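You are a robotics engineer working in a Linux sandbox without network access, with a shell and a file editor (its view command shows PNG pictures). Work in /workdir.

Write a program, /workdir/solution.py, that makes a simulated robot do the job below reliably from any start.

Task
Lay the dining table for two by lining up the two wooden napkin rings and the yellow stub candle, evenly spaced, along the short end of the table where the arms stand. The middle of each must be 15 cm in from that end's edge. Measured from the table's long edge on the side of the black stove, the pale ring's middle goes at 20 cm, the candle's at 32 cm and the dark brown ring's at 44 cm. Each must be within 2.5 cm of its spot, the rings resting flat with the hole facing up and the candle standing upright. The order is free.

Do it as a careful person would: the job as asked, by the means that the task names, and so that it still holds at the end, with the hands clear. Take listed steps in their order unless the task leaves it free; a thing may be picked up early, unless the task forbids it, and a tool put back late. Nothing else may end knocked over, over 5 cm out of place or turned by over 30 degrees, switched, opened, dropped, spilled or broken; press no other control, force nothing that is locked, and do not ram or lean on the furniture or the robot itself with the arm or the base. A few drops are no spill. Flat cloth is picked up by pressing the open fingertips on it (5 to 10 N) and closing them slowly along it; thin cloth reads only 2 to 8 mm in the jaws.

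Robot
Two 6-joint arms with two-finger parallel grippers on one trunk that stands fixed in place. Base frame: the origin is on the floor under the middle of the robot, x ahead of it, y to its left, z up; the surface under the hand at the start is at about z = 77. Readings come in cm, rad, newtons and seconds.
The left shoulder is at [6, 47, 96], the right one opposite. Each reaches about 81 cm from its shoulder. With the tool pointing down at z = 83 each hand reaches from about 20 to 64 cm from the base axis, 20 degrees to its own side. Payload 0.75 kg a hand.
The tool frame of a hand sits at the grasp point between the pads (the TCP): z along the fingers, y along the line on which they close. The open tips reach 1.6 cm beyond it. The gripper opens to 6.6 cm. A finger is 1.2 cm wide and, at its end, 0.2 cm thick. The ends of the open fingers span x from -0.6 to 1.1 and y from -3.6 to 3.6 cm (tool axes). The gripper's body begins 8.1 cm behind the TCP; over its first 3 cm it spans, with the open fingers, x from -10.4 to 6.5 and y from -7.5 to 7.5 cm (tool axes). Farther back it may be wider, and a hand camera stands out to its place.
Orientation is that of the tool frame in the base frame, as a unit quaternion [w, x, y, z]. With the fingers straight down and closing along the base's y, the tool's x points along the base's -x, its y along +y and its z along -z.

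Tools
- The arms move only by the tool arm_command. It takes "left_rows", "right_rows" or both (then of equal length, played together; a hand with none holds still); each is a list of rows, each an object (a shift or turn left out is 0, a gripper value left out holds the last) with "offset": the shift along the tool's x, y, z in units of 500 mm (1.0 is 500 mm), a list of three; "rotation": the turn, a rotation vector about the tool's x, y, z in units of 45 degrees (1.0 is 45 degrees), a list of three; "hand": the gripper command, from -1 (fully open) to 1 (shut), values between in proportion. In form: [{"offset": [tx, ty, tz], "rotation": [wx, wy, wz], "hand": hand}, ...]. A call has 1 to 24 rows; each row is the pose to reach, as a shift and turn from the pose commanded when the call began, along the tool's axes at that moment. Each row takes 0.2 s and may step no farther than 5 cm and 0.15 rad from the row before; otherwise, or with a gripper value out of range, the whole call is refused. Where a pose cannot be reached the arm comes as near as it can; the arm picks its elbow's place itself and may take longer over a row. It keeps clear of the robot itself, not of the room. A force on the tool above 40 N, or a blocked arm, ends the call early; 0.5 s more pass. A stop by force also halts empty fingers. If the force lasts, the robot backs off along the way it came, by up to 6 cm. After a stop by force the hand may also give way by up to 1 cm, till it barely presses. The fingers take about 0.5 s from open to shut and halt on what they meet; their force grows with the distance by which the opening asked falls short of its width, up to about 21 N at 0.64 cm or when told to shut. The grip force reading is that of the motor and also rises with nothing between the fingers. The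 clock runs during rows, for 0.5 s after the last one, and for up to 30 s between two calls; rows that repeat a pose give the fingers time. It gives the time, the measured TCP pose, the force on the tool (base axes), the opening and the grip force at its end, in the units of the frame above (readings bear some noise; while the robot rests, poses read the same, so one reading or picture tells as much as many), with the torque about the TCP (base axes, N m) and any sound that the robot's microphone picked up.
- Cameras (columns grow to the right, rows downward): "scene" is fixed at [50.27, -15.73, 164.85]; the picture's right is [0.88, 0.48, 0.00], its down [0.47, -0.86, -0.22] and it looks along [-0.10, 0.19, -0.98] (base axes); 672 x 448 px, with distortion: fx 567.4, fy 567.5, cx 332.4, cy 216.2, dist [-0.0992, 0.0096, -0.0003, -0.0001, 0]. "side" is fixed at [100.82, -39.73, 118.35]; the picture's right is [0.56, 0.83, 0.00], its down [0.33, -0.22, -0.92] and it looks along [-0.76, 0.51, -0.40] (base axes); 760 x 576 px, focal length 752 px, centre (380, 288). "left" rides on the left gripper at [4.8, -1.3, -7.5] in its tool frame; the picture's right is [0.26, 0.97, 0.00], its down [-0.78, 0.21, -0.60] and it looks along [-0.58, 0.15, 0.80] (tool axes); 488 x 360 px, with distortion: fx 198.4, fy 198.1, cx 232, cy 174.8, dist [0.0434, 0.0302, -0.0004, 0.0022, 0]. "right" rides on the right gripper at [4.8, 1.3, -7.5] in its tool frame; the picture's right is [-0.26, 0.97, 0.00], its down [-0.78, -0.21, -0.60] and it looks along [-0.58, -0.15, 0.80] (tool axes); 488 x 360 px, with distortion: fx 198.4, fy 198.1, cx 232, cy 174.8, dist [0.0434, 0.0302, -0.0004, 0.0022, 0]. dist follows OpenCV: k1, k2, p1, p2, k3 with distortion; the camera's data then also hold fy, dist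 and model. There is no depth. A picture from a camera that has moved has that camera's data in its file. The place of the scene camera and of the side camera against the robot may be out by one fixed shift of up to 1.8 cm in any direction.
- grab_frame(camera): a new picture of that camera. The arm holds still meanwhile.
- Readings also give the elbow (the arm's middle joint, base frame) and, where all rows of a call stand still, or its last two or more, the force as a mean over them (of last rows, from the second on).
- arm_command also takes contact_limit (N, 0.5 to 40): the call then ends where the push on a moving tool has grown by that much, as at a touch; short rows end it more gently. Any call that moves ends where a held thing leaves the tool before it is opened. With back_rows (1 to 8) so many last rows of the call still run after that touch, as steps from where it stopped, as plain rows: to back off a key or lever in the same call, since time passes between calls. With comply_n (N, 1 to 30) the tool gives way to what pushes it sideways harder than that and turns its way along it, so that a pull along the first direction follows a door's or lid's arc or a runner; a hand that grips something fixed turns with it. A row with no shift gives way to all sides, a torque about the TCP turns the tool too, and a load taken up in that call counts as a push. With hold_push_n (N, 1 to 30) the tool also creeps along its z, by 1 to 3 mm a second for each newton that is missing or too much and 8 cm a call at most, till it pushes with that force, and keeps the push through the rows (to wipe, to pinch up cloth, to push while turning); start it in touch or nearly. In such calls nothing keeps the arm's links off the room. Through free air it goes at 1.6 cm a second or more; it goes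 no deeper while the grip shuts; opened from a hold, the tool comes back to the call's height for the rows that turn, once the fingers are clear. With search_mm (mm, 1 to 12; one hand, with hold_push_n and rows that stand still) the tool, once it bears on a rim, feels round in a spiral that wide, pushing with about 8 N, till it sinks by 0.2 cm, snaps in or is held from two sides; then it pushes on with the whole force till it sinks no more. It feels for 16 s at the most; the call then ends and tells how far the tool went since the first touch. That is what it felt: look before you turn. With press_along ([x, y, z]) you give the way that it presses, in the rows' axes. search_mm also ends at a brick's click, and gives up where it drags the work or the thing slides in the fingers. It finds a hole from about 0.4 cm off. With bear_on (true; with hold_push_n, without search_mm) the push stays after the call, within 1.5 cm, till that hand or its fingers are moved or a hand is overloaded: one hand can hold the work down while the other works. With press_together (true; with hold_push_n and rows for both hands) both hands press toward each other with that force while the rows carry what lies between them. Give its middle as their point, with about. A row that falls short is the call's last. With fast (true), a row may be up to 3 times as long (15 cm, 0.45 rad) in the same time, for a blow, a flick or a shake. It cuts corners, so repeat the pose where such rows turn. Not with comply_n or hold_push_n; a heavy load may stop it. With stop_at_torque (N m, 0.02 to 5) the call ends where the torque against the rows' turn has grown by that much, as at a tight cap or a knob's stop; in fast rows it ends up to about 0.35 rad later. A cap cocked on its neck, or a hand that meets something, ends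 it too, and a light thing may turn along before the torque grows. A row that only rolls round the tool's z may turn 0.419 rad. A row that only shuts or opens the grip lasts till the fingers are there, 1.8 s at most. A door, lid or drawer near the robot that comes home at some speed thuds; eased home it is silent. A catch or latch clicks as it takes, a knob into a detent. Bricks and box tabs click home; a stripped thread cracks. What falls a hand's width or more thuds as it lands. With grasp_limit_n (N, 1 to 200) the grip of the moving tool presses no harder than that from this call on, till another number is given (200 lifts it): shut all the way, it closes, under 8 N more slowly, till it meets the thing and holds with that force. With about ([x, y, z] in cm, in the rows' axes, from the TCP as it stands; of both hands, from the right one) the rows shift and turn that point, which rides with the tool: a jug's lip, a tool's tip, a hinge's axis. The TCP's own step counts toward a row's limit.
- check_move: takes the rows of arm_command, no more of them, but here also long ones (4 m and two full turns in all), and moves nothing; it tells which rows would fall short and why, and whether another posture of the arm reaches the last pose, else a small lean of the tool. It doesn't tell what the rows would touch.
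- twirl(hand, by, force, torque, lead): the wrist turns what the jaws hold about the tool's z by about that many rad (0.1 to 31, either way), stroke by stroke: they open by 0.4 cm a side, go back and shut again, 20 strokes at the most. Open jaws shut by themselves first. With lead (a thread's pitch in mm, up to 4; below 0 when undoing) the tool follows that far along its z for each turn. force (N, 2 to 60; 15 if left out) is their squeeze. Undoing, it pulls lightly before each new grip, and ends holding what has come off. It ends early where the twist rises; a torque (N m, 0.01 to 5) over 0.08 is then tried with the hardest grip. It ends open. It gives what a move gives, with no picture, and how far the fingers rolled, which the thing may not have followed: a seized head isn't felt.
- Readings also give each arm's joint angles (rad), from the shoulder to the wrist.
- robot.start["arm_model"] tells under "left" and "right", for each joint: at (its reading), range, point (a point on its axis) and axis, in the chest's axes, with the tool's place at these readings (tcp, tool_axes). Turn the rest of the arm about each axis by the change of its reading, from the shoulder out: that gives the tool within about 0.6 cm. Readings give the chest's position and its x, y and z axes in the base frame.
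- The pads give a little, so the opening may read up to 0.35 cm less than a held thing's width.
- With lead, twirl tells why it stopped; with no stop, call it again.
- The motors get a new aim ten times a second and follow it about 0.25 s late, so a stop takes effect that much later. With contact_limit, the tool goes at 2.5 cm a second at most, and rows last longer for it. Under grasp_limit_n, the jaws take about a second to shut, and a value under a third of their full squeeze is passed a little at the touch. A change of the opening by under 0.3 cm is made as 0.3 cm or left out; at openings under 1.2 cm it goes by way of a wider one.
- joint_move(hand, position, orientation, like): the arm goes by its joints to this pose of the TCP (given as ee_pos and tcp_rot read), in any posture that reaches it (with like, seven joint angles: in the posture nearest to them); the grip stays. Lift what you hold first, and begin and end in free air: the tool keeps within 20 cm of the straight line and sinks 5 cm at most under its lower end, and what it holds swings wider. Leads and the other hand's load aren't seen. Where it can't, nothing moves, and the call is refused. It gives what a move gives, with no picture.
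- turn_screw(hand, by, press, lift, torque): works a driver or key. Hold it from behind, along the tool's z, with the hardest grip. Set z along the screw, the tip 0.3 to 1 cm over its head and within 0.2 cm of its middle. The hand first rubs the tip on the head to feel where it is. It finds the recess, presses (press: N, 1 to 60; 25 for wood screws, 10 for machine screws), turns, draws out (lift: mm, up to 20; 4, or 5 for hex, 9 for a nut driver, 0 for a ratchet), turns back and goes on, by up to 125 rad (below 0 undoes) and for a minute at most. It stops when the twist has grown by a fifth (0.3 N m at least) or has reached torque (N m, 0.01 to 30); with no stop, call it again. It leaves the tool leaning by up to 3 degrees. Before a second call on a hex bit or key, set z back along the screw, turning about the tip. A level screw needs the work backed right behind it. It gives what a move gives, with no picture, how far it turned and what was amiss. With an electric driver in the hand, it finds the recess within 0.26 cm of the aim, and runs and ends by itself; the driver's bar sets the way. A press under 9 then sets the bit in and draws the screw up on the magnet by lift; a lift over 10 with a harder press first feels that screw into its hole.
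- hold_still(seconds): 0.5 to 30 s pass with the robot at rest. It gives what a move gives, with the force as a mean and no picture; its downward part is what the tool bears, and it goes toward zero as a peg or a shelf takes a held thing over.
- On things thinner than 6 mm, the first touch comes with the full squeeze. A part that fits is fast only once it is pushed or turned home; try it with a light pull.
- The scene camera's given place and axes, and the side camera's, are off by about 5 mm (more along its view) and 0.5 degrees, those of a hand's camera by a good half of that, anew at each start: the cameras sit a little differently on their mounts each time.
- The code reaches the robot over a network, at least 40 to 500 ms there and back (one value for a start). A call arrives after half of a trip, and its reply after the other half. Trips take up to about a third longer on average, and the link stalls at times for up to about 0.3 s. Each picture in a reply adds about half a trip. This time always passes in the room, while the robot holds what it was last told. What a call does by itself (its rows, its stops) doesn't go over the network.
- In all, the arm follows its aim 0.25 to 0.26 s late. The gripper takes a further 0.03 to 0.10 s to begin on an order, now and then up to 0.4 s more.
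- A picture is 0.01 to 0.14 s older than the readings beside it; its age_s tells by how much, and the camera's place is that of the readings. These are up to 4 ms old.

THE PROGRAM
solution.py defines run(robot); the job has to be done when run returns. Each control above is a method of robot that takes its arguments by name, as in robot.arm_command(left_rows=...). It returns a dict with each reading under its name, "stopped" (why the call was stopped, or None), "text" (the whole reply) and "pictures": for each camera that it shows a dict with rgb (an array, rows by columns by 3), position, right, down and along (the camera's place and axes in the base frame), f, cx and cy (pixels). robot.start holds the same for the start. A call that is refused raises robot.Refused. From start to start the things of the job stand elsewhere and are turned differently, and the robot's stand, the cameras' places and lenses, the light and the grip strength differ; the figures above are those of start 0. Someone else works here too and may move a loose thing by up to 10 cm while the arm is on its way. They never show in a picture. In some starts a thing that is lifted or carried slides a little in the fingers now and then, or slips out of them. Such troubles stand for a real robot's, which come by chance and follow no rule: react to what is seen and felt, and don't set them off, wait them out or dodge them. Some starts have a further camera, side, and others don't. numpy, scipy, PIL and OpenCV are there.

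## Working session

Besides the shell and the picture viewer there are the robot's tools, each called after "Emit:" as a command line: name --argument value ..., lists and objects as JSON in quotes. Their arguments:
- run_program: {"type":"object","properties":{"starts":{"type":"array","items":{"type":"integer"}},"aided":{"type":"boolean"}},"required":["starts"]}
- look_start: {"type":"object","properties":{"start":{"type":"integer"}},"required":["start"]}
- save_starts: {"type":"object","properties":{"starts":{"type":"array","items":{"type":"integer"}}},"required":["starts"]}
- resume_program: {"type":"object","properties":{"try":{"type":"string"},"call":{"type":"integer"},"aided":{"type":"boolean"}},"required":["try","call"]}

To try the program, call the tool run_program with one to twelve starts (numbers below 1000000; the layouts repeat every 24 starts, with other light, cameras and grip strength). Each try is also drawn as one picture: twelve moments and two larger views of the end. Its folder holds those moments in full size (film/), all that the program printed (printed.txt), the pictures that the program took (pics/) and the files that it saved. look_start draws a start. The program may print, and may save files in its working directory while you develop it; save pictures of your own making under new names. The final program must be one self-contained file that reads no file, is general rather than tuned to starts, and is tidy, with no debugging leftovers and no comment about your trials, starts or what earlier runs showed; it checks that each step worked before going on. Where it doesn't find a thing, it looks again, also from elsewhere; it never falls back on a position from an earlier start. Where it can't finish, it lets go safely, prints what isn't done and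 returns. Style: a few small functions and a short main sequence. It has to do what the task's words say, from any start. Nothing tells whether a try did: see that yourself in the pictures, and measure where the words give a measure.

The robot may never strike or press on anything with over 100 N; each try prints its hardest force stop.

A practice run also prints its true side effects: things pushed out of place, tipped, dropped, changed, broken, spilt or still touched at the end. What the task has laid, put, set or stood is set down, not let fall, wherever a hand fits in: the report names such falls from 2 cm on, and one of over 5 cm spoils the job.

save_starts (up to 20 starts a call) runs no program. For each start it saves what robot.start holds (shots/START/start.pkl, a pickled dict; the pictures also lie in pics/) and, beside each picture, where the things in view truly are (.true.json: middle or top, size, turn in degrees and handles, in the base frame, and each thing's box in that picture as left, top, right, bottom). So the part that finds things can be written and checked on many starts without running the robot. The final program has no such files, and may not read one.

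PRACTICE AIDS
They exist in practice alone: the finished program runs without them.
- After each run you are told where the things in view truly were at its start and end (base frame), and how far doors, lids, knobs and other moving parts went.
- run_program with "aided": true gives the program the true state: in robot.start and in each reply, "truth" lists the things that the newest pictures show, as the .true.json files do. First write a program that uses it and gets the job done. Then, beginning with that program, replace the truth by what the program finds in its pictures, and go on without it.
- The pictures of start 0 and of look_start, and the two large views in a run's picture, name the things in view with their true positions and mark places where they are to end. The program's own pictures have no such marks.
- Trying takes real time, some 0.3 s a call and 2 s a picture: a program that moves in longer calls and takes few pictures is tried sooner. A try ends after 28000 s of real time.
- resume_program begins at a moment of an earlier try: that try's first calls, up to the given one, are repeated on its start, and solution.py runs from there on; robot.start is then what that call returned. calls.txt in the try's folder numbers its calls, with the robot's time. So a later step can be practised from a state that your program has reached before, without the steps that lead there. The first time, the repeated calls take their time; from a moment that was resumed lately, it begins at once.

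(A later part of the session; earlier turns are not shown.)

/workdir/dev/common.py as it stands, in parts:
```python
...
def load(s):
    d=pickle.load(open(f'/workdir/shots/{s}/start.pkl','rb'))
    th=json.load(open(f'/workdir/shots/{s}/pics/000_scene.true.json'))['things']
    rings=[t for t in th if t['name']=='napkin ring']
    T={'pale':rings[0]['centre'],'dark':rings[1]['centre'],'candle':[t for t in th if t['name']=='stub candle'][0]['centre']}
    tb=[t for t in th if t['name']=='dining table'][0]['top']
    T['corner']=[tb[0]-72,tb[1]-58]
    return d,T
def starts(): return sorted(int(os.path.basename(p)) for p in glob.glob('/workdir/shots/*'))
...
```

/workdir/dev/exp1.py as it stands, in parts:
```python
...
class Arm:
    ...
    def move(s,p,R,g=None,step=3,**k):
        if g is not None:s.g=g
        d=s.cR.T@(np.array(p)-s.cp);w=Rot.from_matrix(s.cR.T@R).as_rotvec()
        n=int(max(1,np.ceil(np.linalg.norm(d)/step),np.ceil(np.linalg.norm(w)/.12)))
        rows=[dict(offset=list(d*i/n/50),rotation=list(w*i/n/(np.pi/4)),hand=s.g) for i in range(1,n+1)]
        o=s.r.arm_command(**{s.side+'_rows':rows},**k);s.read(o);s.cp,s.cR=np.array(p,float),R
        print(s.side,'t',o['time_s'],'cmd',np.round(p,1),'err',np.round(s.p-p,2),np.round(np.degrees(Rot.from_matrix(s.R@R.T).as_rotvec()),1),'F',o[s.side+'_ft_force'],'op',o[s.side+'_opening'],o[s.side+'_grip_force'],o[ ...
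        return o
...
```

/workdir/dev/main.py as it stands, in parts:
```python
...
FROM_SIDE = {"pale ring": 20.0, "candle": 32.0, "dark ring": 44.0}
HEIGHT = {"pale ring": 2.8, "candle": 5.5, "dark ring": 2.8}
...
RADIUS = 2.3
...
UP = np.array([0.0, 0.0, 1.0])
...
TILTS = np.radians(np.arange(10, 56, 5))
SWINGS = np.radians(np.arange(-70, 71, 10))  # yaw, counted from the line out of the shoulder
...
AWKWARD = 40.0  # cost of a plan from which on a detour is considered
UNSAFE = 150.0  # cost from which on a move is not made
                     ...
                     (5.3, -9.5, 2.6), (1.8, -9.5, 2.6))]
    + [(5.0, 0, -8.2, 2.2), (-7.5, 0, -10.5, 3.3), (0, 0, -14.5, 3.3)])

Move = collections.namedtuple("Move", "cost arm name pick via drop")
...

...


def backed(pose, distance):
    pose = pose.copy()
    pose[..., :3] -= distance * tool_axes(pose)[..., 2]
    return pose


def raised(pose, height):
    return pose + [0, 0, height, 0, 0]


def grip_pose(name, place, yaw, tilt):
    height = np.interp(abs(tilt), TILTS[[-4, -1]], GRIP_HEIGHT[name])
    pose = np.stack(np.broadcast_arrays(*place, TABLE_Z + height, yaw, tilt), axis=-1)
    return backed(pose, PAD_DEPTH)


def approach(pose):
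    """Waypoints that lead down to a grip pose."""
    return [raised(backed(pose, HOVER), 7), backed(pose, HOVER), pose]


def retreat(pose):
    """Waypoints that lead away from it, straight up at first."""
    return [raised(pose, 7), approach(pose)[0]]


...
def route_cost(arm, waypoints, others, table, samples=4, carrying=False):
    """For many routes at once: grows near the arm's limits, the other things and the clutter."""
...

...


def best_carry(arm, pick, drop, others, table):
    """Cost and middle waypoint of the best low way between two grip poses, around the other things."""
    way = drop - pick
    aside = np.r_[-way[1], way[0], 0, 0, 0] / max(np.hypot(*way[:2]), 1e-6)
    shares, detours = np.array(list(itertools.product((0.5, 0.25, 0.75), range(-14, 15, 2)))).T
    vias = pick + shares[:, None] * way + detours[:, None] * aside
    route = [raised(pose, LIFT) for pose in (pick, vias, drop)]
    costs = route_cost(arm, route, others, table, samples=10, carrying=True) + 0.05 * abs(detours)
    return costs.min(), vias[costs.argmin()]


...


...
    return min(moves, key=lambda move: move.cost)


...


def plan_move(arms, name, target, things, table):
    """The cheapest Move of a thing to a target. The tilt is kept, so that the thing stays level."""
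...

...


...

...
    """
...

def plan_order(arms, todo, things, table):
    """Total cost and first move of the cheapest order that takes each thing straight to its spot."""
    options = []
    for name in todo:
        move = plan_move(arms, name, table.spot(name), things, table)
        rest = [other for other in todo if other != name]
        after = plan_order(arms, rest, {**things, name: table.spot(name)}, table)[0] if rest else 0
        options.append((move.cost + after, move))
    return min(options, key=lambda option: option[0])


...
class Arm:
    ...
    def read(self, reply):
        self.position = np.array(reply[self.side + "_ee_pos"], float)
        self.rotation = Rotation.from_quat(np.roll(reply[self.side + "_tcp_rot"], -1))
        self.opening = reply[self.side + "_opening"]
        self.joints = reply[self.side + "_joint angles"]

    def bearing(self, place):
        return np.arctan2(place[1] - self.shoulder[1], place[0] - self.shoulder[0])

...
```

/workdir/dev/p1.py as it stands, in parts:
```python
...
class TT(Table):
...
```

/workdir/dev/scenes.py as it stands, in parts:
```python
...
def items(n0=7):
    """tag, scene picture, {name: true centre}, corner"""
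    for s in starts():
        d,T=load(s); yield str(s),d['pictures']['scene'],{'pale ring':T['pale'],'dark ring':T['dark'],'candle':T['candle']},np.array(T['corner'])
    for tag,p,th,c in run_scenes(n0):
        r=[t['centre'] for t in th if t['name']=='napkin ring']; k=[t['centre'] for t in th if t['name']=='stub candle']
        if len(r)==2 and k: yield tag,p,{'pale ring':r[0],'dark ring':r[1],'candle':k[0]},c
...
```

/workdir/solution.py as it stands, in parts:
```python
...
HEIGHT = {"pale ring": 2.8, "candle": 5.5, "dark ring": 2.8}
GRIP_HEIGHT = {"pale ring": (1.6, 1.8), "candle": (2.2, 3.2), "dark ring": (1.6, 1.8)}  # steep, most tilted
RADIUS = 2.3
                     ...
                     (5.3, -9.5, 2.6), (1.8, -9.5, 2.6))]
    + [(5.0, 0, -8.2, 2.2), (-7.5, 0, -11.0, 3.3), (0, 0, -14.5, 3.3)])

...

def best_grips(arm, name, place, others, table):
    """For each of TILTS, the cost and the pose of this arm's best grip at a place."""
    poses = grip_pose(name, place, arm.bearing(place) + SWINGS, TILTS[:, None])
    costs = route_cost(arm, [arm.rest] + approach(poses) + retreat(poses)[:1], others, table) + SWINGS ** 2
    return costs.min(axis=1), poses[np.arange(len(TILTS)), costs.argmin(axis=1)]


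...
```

Emit:
run_program --starts '[33,39,47,52,54,70,86,23]' --aided true

```text
start 33: the program ran to its end; ended at 29 s after 14 calls; force stops 0; side effects: none; picture: runs/013_start33/film.png
truly, at the start (base frame, cm): napkin ring middle [39.9, 0.8, 78.4], turned -128.0 degrees; dining table top [100.0, 23.0, 77.0], turned 90.0 degrees; stub candle middle [48.9, 21.4, 79.7], turned -111.0 degrees; napkin ring middle [56.8, -3.6, 78.4], turned -82.0 degrees; gas button middle [41.0, 40.9, 107.7], slid to -0.0 (shut 0.0, open 0.4); gas cylinder middle [41.1, 37.9, 90.7], turned 1.0 degrees; soda maker middle [41.0, 43.4, 92.0], turned -179.0 degrees; soda maker seal middle [40.9, 48.2, 102.1], slid to 0.0 (shut 0.0, open 2.2); soda flask middle [57.0, 41.0, 87.0], turned 90.0 degrees
truly, at the end (base frame, cm): napkin ring middle [39.9, 0.8, 78.4], turned -128.0 degrees; stub candle middle [53.7, 28.0, 79.7], turned -119.0 degrees; napkin ring middle [56.8, -3.6, 78.4], turned -82.0 degrees; gas button middle [41.0, 40.9, 107.7], slid to -0.0 (shut 0.0, open 0.4); gas cylinder middle [41.1, 37.9, 90.7], turned 1.0 degrees; soda maker middle [41.0, 43.4, 92.0], turned -179.0 degrees; soda maker seal middle [40.9, 48.2, 102.1], slid to 0.0 (shut 0.0, open 2.2)
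truly, parts that move: gas button slides from 0 (shut) to 4 (open) mm: -0 at the start, -0 to -0 on the way, -0 at the end; soda maker seal slides from 0 (shut) to 22 (open) mm: 0 at the start, 0 to 0 on the way, 0 at the end

start 39: the program ran to its end; ended at 31 s after 14 calls; force stops 0; side effects: none; picture: runs/013_start39/film.png
truly, at the start (base frame, cm): napkin ring middle [49.5, 1.1, 78.4], turned 9.0 degrees; dining table top [105.0, 18.0, 77.0], turned 90.0 degrees; stub candle middle [67.2, 6.3, 79.7], turned 126.0 degrees; napkin ring middle [60.2, -13.1, 78.4], turned 74.0 degrees; gas cylinder middle [46.0, 33.0, 90.7], turned 0.0 degrees; soda maker middle [46.0, 38.5, 92.0], turned -180.0 degrees; gas button middle [46.0, 36.0, 107.7], slid to -0.0 (shut 0.0, open 0.4); soda maker seal middle [46.0, 43.3, 102.1], slid to 0.0 (shut 0.0, open 2.2); soda flask middle [62.0, 36.0, 87.0], turned 90.0 degrees
truly, at the end (base frame, cm): napkin ring middle [49.5, 1.1, 78.4], turned 9.0 degrees; dining table top [105.0, 18.0, 77.0], turned 90.0 degrees; stub candle middle [66.5, 4.0, 79.7], turned 147.0 degrees; napkin ring middle [60.2, -13.1, 78.4], turned 74.0 degrees; gas button middle [46.0, 36.0, 107.7], slid to -0.0 (shut 0.0, open 0.4); soda maker middle [46.0, 38.5, 92.0], turned -180.0 degrees; gas cylinder middle [46.0, 33.0, 90.7], turned 0.0 degrees; soda maker seal middle [46.0, 43.3, 102.1], slid to 0.0 (shut 0.0, open 2.2)
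truly, parts that move: gas button slides from 0 (shut) to 4 (open) mm: -0 at the start, -0 to -0 on the way, -0 at the end; soda maker seal slides from 0 (shut) to 22 (open) mm: 0 at the start, 0 to 0 on the way, 0 at the end; churn lid turns from 0 (shut) to 100 (open) degrees: -0 at the start, -0 to -0 on the way, -0 at the end

start 47: the program ran to its end; ended at 32 s after 14 calls; force stops 0; side effects: none; picture: runs/013_start47/film.png
truly, at the start (base frame, cm): napkin ring middle [46.1, 1.5, 78.4], turned 121.0 degrees; dining table top [100.0, 23.0, 77.0], turned 90.0 degrees; stub candle middle [55.5, 18.0, 79.7], turned -43.0 degrees; napkin ring middle [52.1, -6.7, 78.4], turned -156.0 degrees; gas button middle [41.0, 41.0, 107.7], slid to -0.0 (shut 0.0, open 0.4); gas cylinder middle [41.0, 38.0, 90.7], turned 0.0 degrees; soda maker middle [41.0, 43.5, 92.0], turned -180.0 degrees
truly, at the end (base frame, cm): napkin ring middle [46.1, 1.5, 78.4], turned 121.0 degrees; stub candle middle [57.8, 26.9, 79.7], turned -39.0 degrees; napkin ring middle [52.1, -6.7, 78.4], turned -156.0 degrees; gas button middle [41.0, 41.0, 107.7], slid to -0.0 (shut 0.0, open 0.4); gas cylinder middle [41.0, 38.0, 90.7], turned 0.0 degrees; soda maker middle [41.0, 43.5, 92.0], turned -180.0 degrees
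truly, parts that move: gas button slides from 0 (shut) to 4 (open) mm: -0 at the start, -0 to -0 on the way, -0 at the end; churn lid turns from 0 (shut) to 100 (open) degrees: -0 at the start, -0 to -0 on the way, -0 at the end

start 52: the program ran to its end; ended at 31 s after 14 calls; force stops 0; side effects: none; picture: runs/013_start52/film.png
truly, at the start (base frame, cm): napkin ring middle [49.5, 2.7, 78.4], turned 94.0 degrees; dining table top [100.0, 23.0, 77.0], turned 90.0 degrees; stub candle middle [45.4, 9.1, 79.7], turned -11.0 degrees; napkin ring middle [56.3, -5.1, 78.4], turned -15.0 degrees; gas cylinder middle [41.0, 38.0, 90.7], turned 0.0 degrees; gas button middle [41.0, 41.0, 107.7], slid to -0.0 (shut 0.0, open 0.4); soda maker middle [41.0, 43.5, 92.0], turned -180.0 degrees; soda flask middle [57.0, 41.0, 87.0], turned 90.0 degrees
truly, at the end (base frame, cm): napkin ring middle [49.5, 2.7, 78.4], turned 94.0 degrees; stub candle middle [49.0, 11.2, 79.7], turned -12.0 degrees; napkin ring middle [56.3, -5.1, 78.4], turned -15.0 degrees; gas button middle [41.0, 41.0, 107.7], slid to -0.0 (shut 0.0, open 0.4); gas cylinder middle [41.0, 38.0, 90.7], turned 0.0 degrees; soda maker middle [41.0, 43.5, 92.0], turned -180.0 degrees
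truly, parts that move: gas button slides from 0 (shut) to 4 (open) mm: -0 at the start, -0 to -0 on the way, -0 at the end

start 54: the program ran to its end; ended at 31 s after 14 calls; force stops 0; side effects: none; picture: runs/013_start54/film.png
truly, at the start (base frame, cm): napkin ring middle [42.6, 10.1, 78.4], turned 176.0 degrees; dining table top [100.0, 23.0, 77.0], turned 90.0 degrees; stub candle middle [54.7, 18.6, 79.7], turned 161.0 degrees; napkin ring middle [50.4, 6.3, 78.4], turned -65.0 degrees; gas button middle [41.0, 41.0, 107.7], slid to -0.0 (shut 0.0, open 0.4); gas cylinder middle [41.0, 38.0, 90.7], turned 0.0 degrees; soda maker middle [41.0, 43.5, 92.0], turned -180.0 degrees; soda maker seal middle [41.0, 48.3, 102.1], slid to 0.0 (shut 0.0, open 2.2)
truly, at the end (base frame, cm): napkin ring middle [42.6, 10.1, 78.4], turned 176.0 degrees; stub candle middle [54.2, 14.5, 79.7], turned -165.0 degrees; napkin ring middle [50.4, 6.3, 78.4], turned -65.0 degrees; gas button middle [41.0, 41.0, 107.7], slid to -0.0 (shut 0.0, open 0.4); gas cylinder middle [41.0, 38.0, 90.7], turned 0.0 degrees; soda maker middle [41.0, 43.5, 92.0], turned -180.0 degrees
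truly, parts that move: gas button slides from 0 (shut) to 4 (open) mm: -0 at the start, -0 to -0 on the way, -0 at the end; soda maker seal slides from 0 (shut) to 22 (open) mm: 0 at the start, 0 to 0 on the way, 0 at the end; churn lid turns from 0 (shut) to 100 (open) degrees: -0 at the start, -0 to -0 on the way, -0 at the end

start 70: the program ran to its end; ended at 23 s after 10 calls; force stops 1, the hardest at 40 N; side effects: none; picture: runs/013_start70/film.png
truly, at the start (base frame, cm): napkin ring middle [48.4, -8.1, 78.4], turned -156.0 degrees; dining table top [105.0, 18.0, 77.0], turned 90.0 degrees; stub candle middle [57.0, -2.0, 79.7], turned -100.0 degrees; napkin ring middle [60.1, -11.2, 78.4], turned 167.0 degrees; gas cylinder middle [46.0, 33.0, 90.7], turned 0.0 degrees; soda maker middle [46.0, 38.5, 92.0], turned -180.0 degrees; soda flask middle [62.0, 36.0, 87.0], turned 90.0 degrees
truly, at the end (base frame, cm): napkin ring middle [48.4, -8.1, 78.4], turned -156.0 degrees; stub candle middle [57.0, -2.0, 79.7], turned -100.0 degrees; napkin ring middle [60.1, -11.2, 78.4], turned 167.0 degrees; gas cylinder middle [46.0, 33.0, 90.7], turned 0.0 degrees; guide booklet middle [95.9, 0.7, 83.0], turned 136.0 degrees; woven place mat middle [96.5, -8.4, 77.1], its own corners [[122.1, -15.8, 77.2], [95.4, 16.9, 77.2], [71.8, -1.0, 77.2], [98.5, -33.7, 77.2]], 100% lying open; soda flask middle [62.0, 36.0, 87.0], turned 90.0 degrees; guide booklet middle [98.1, 0.6, 83.4], turned 120.0 degrees; soda maker middle [46.0, 38.5, 92.0], turned -180.0 degrees

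start 86: the program ran to its end; ended at 29 s after 14 calls; force stops 0; side effects: none; picture: runs/013_start86/film.png
truly, at the start (base frame, cm): napkin ring middle [46.2, 6.7, 78.4], turned -50.0 degrees; dining table top [100.0, 23.0, 77.0], turned 90.0 degrees; stub candle middle [55.1, 10.8, 79.7], turned -179.0 degrees; napkin ring middle [53.9, -3.6, 78.4], turned 134.0 degrees; gas cylinder middle [41.0, 38.0, 90.7], turned 0.0 degrees; gas button middle [41.0, 41.0, 107.7], slid to -0.0 (shut 0.0, open 0.4); soda maker middle [41.0, 43.5, 92.0], turned -180.0 degrees; soda flask middle [57.0, 41.0, 87.0], turned 90.0 degrees
truly, at the end (base frame, cm): napkin ring middle [46.2, 6.7, 78.4], turned -50.0 degrees; stub candle middle [58.7, 11.6, 79.7], turned -159.0 degrees; napkin ring middle [53.9, -3.6, 78.4], turned 134.0 degrees; gas button middle [41.0, 41.0, 107.7], slid to -0.0 (shut 0.0, open 0.4); gas cylinder middle [41.0, 38.0, 90.7], turned 0.0 degrees; soda maker middle [41.0, 43.5, 92.0], turned -180.0 degrees
truly, parts that move: gas button slides from 0 (shut) to 4 (open) mm: -0 at the start, -0 to -0 on the way, -0 at the end

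start 23: the program ran to its end; ended at 32 s after 14 calls; force stops 0; side effects: none; picture: runs/013_start23/film.png
truly, at the start (base frame, cm): napkin ring middle [46.1, 1.5, 78.4], turned 121.0 degrees; dining table top [100.0, 23.0, 77.0], turned 90.0 degrees; stub candle middle [55.5, 18.0, 79.7], turned -43.0 degrees; napkin ring middle [52.1, -6.7, 78.4], turned -156.0 degrees; gas button middle [41.0, 41.0, 107.7], slid to -0.0 (shut 0.0, open 0.4); gas cylinder middle [41.0, 38.0, 90.7], turned 0.0 degrees; soda maker middle [41.0, 43.5, 92.0], turned -180.0 degrees; soda maker seal middle [41.0, 48.3, 102.1], slid to 0.0 (shut 0.0, open 2.2); soda flask middle [57.0, 41.0, 87.0], turned 90.0 degrees
truly, at the end (base frame, cm): napkin ring middle [46.1, 1.5, 78.4], turned 121.0 degrees; stub candle middle [50.0, 20.9, 79.7], turned -43.0 degrees; napkin ring middle [52.1, -6.7, 78.4], turned -156.0 degrees; gas button middle [41.0, 41.0, 107.7], slid to -0.0 (shut 0.0, open 0.4); gas cylinder middle [41.0, 38.0, 90.7], turned 0.0 degrees; soda maker middle [41.0, 43.5, 92.0], turned -180.0 degrees; soda maker seal middle [41.0, 48.3, 102.1], slid to 0.0 (shut 0.0, open 2.2)
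truly, parts that move: gas button slides from 0 (shut) to 4 (open) mm: -0 at the start, -0 to -0 on the way, -0 at the end; soda maker seal slides from 0 (shut) to 22 (open) mm: 0 at the start, 0 to 0 on the way, 0 at the end; churn lid turns from 0 (shut) to 100 (open) degrees: -0 at the start, -0 to -0 on the way, -0 at the end
```

```bash
cd /workdir/dev; grep -v calibrated ../runs/013_start70/dbg.txt | tail -3 | cut -c1-170; python3 - <<'EOF'
s=open('main.py').read()
def rep(a,b,new):
    global s
    i=s.index(a); j=s.index(b,i) if b else len(s)
    s=s[:i]+new+s[j:]
s=s.replace('''GRIP_HEIGHT = {"pale ring": (1.6, 1.8), "candle": (2.2, 3.2), "dark ring": (1.6, 1.8)}  # steep, most tilted''',
'''GRIP_HEIGHT = {  # with steep fingers, with the most tilted
    "pale ring": (1.6, 1.8), "candle": (2.2, 3.2), "dark ring": (1.6, 1.8), "fallen candle": (2.0, 2.0)}''')
s=s.replace("(-7.5, 0, -11.0, 3.3)","(-7.5, 0, -10.5, 3.3)")
rep('def best_grips(','def best_carry','''def grip_cost(arm, poses, others, table):
    swing = abs(poses[..., 3] - arm.bearing(poses[0, 0]))
    cost = route_cost(arm, [arm.rest] + approach(poses) + retreat(poses)[:1], others, table)
    return cost + swing ** 2 + poses[..., 4] ** 2 + UNSAFE * (swing > np.radians(160))


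''')
rep('def plan_move(','def plan_order','''def best_move(arm, name, picks, drops, others, table, drop_penalty=0):
    """The cheapest Move from a pose in a row of picks to a pose in the same row of drops."""
    pick_costs = grip_cost(arm, picks, others, table)
    drop_costs = grip_cost(arm, drops, others, table) + drop_penalty
    costs = pick_costs.min(axis=1) + drop_costs.min(axis=1)
    row = costs.argmin()
    pick, drop = picks[row, pick_costs[row].argmin()], drops[row, drop_costs[row].argmin()]
    carry_cost, via = best_carry(arm, pick, drop, others, table)
    return Move(costs[row] + carry_cost, arm, name, pick, via, drop)


def cheapest(moves):
    return min(moves, key=lambda move: move.cost)


def without(things, name):
    return {other: place for other, place in things.items() if other != name}


def plan_move(arms, name, target, things, table):
    """The cheapest Move of a thing to a target. The tilt is kept, so that the thing stays level."""
    def grips(arm, place):
        return grip_pose(name, place, arm.bearing(place) + SWINGS, TILTS[:, None])

    return cheapest(best_move(arm, name, grips(arm, things[name]), grips(arm, target), without(things, name), table)
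                    for arm in arms)


def plan_righting(arms, heading, things, table):
    """The cheapest Move that stands the fallen candle on its spot, or lays it there better for that.

    The heading points from the wick to the foot. Best is the wick towards the right shoulder.
    """
    name, place, spot = "fallen candle", things["candle"], table.spot("candle")
    tilts, others, moves = np.radians(np.arange(-50, 51, 5))[:, None], without(things, "candle"), []
    for arm, reverse in itertools.product(arms, (0, np.pi)):
        yaw = arm.bearing(place) + wrapped(heading + reverse - arm.bearing(place))
        yaws = arm.bearing(spot) + np.radians(np.arange(-150, 151, 15))
        picks = grip_pose(name, place, yaw, tilts)
        standing = raised(grip_pose(name, spot, yaws, tilts + (RIGHTING if reverse else -RIGHTING)), 0.8)
        lying = grip_pose(name, spot, yaws, tilts)
        penalty = AWKWARD + 8 * wrapped(yaws + reverse - arms[1].bearing(spot)) ** 2
        moves += [best_move(arm, name, picks, standing, others, table),
                  best_move(arm, name, picks, lying, others, table, penalty)]
    return cheapest(moves)


''')
s=s.replace('''def backed(pose''','''def wrapped(angle):
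    return (angle + np.pi) % (2 * np.pi) - np.pi


def backed(pose''')
s=s.replace("AWKWARD = 40.0","RIGHTING = np.radians(85)  # the fallen candle is turned up so far; it settles by itself\nAWKWARD = 40.0")
open('main.py','w').write(s)
EOF
cat > p2.py <<'EOF'
from p1 import *
rng=np.random.default_rng(int(sys.argv[1])); R=[]
for s in [26]+[s for s in starts() if s<24]:
    d,T=load(s); rb=types.SimpleNamespace(start=d); arms=[Arm(rb,'left'),Arm(rb,'right')]
    tb=TT(T['corner']); things={n:np.array(T[n.split()[0]][:2]) for n in FROM_SIDE}
    things['pale ring']=tb.spot('pale ring'); things['dark ring']=tb.spot('dark ring')
    while True:
        p=things['candle']+rng.uniform()*(tb.spot('candle')-things['candle'])+rng.normal(0,3,2)
        if all(np.linalg.norm(p-things[k])>7 for k in('pale ring','dark ring')): break
    things['candle']=p; h=rng.uniform(-np.pi,np.pi); out=f'{s:2d} {(p-tb.corner).round()} h{np.degrees(h):4.0f}'
    for it in range(5):
        m=plan_righting(arms,h,things,tb); up=abs(m.pick[4]-m.drop[4])>0.1
        out+=f' | {m.arm.side[0]} c{m.cost:3.0f} t{np.degrees(m.pick[4]):3.0f} y{np.degrees(m.pick[3]-m.arm.bearing(m.pick)):4.0f}{np.degrees(m.drop[3]-m.arm.bearing(m.drop)):5.0f}'+(' UP' if up else '')
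        if up: break
        h=wrapped(h+m.drop[3]-m.pick[3]); things['candle']=tb.spot('candle')
    print(out)
EOF
time python3 p2.py 1
```

```text
   [20.7] left aim [58.  -6.7 94.2] err [-1.92  0.85 -0.21] rot [ 1.9  1.1 -1.3] F [-8.5, 8.7, 2.5] op 0.0 j [ 0.17  1.01 -0.26] None
   [23.1] left aim [57.8 -6.7 82.4] err [-1.6   1.23  2.81] rot [ 2.5  3.3 -1.3] F [-5.4, 5.2, -0.8] op 0.0 j [ 0.18  0.74 -0.3 ] stopped in row 5 (left hand): the force 
Not done: the things are not all lined up, as the left arm was stopped: stopped in row 5 (left hand): the force on the tool passed its limit at 40 N (the readings are fro
26 [28. 45.] h 162 | l c 51 t 30 y  22  -30 | r c 10 t-30 y-132  -60 UP
 0 [25. 43.] h -33 | l c 58 t 40 y   7   30 | r c  7 t 40 y -66  105 UP
 1 [13. 37.] h -71 | l c 24 t 35 y -19 -120 UP
 3 [19. 50.] h 166 | l c115 t 25 y  28  -30 | r c 10 t-30 y-132  -60 UP
 4 [15. 34.] h-122 | l c 13 t-30 y 110   60 UP
 5 [18. 31.] h -15 | r c  6 t 40 y -62 -105 UP
 6 [26. 49.] h  33 | l c 53 t 30 y  68   60 | r c  6 t 40 y -44 -105 UP
 7 [19. 36.] h-111 | l c 16 t-30 y 117   60 UP
 8 [20. 35.] h -10 | r c  9 t 40 y -55  105 UP
 9 [19. 51.] h  79 | l c 56 t-15 y -63   60 UP
10 [16. 35.] h  50 | r c 40 t 15 y  -0    0 | r c  8 t 35 y   0  105 UP
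11 [11. 37.] h  -6 | r c  7 t 40 y -63 -105 UP
12 [13. 36.] h-171 | r c 51 t  0 y 138    0 | r c 10 t 35 y   0  105 UP
13 [19. 33.] h 139 | l c 44 t 25 y   9  -45 | r c 10 t 35 y  32  105 UP
14 [21. 37.] h-104 | l c 27 t-30 y 122   60 UP
15 [21. 36.] h-121 | r c 70 t 35 y  17  -75 | l c 56 t 40 y  21  -15 | r c  7 t-30 y-110  -60 UP
16 [18. 37.] h  48 | r c 10 t 35 y   1  105 UP
17 [23. 43.] h -25 | l c 73 t 35 y  22   15 | r c  5 t-40 y  94  -60 UP
18 [16. 35.] h -57 | l c 14 t 35 y  -3 -135 UP
19 [21. 34.] h -92 | l c 26 t-30 y 135   60 UP
20 [18. 37.] h -45 | l c 11 t 35 y   4 -120 UP
21 [27. 34.] h  31 | r c 11 t 40 y -12 -105 UP
22 [28. 32.] h-107 | r c 72 t 45 y  38  -75 | l c 56 t 40 y  21  -15 | r c  7 t-30 y-110  -60 UP
23 [22. 40.] h 105 | l c 47 t 25 y -31  -45 | r c 10 t 35 y  32  105 UP
real	0m6.975s
user	0m6.757s
sys	0m0.301s
```

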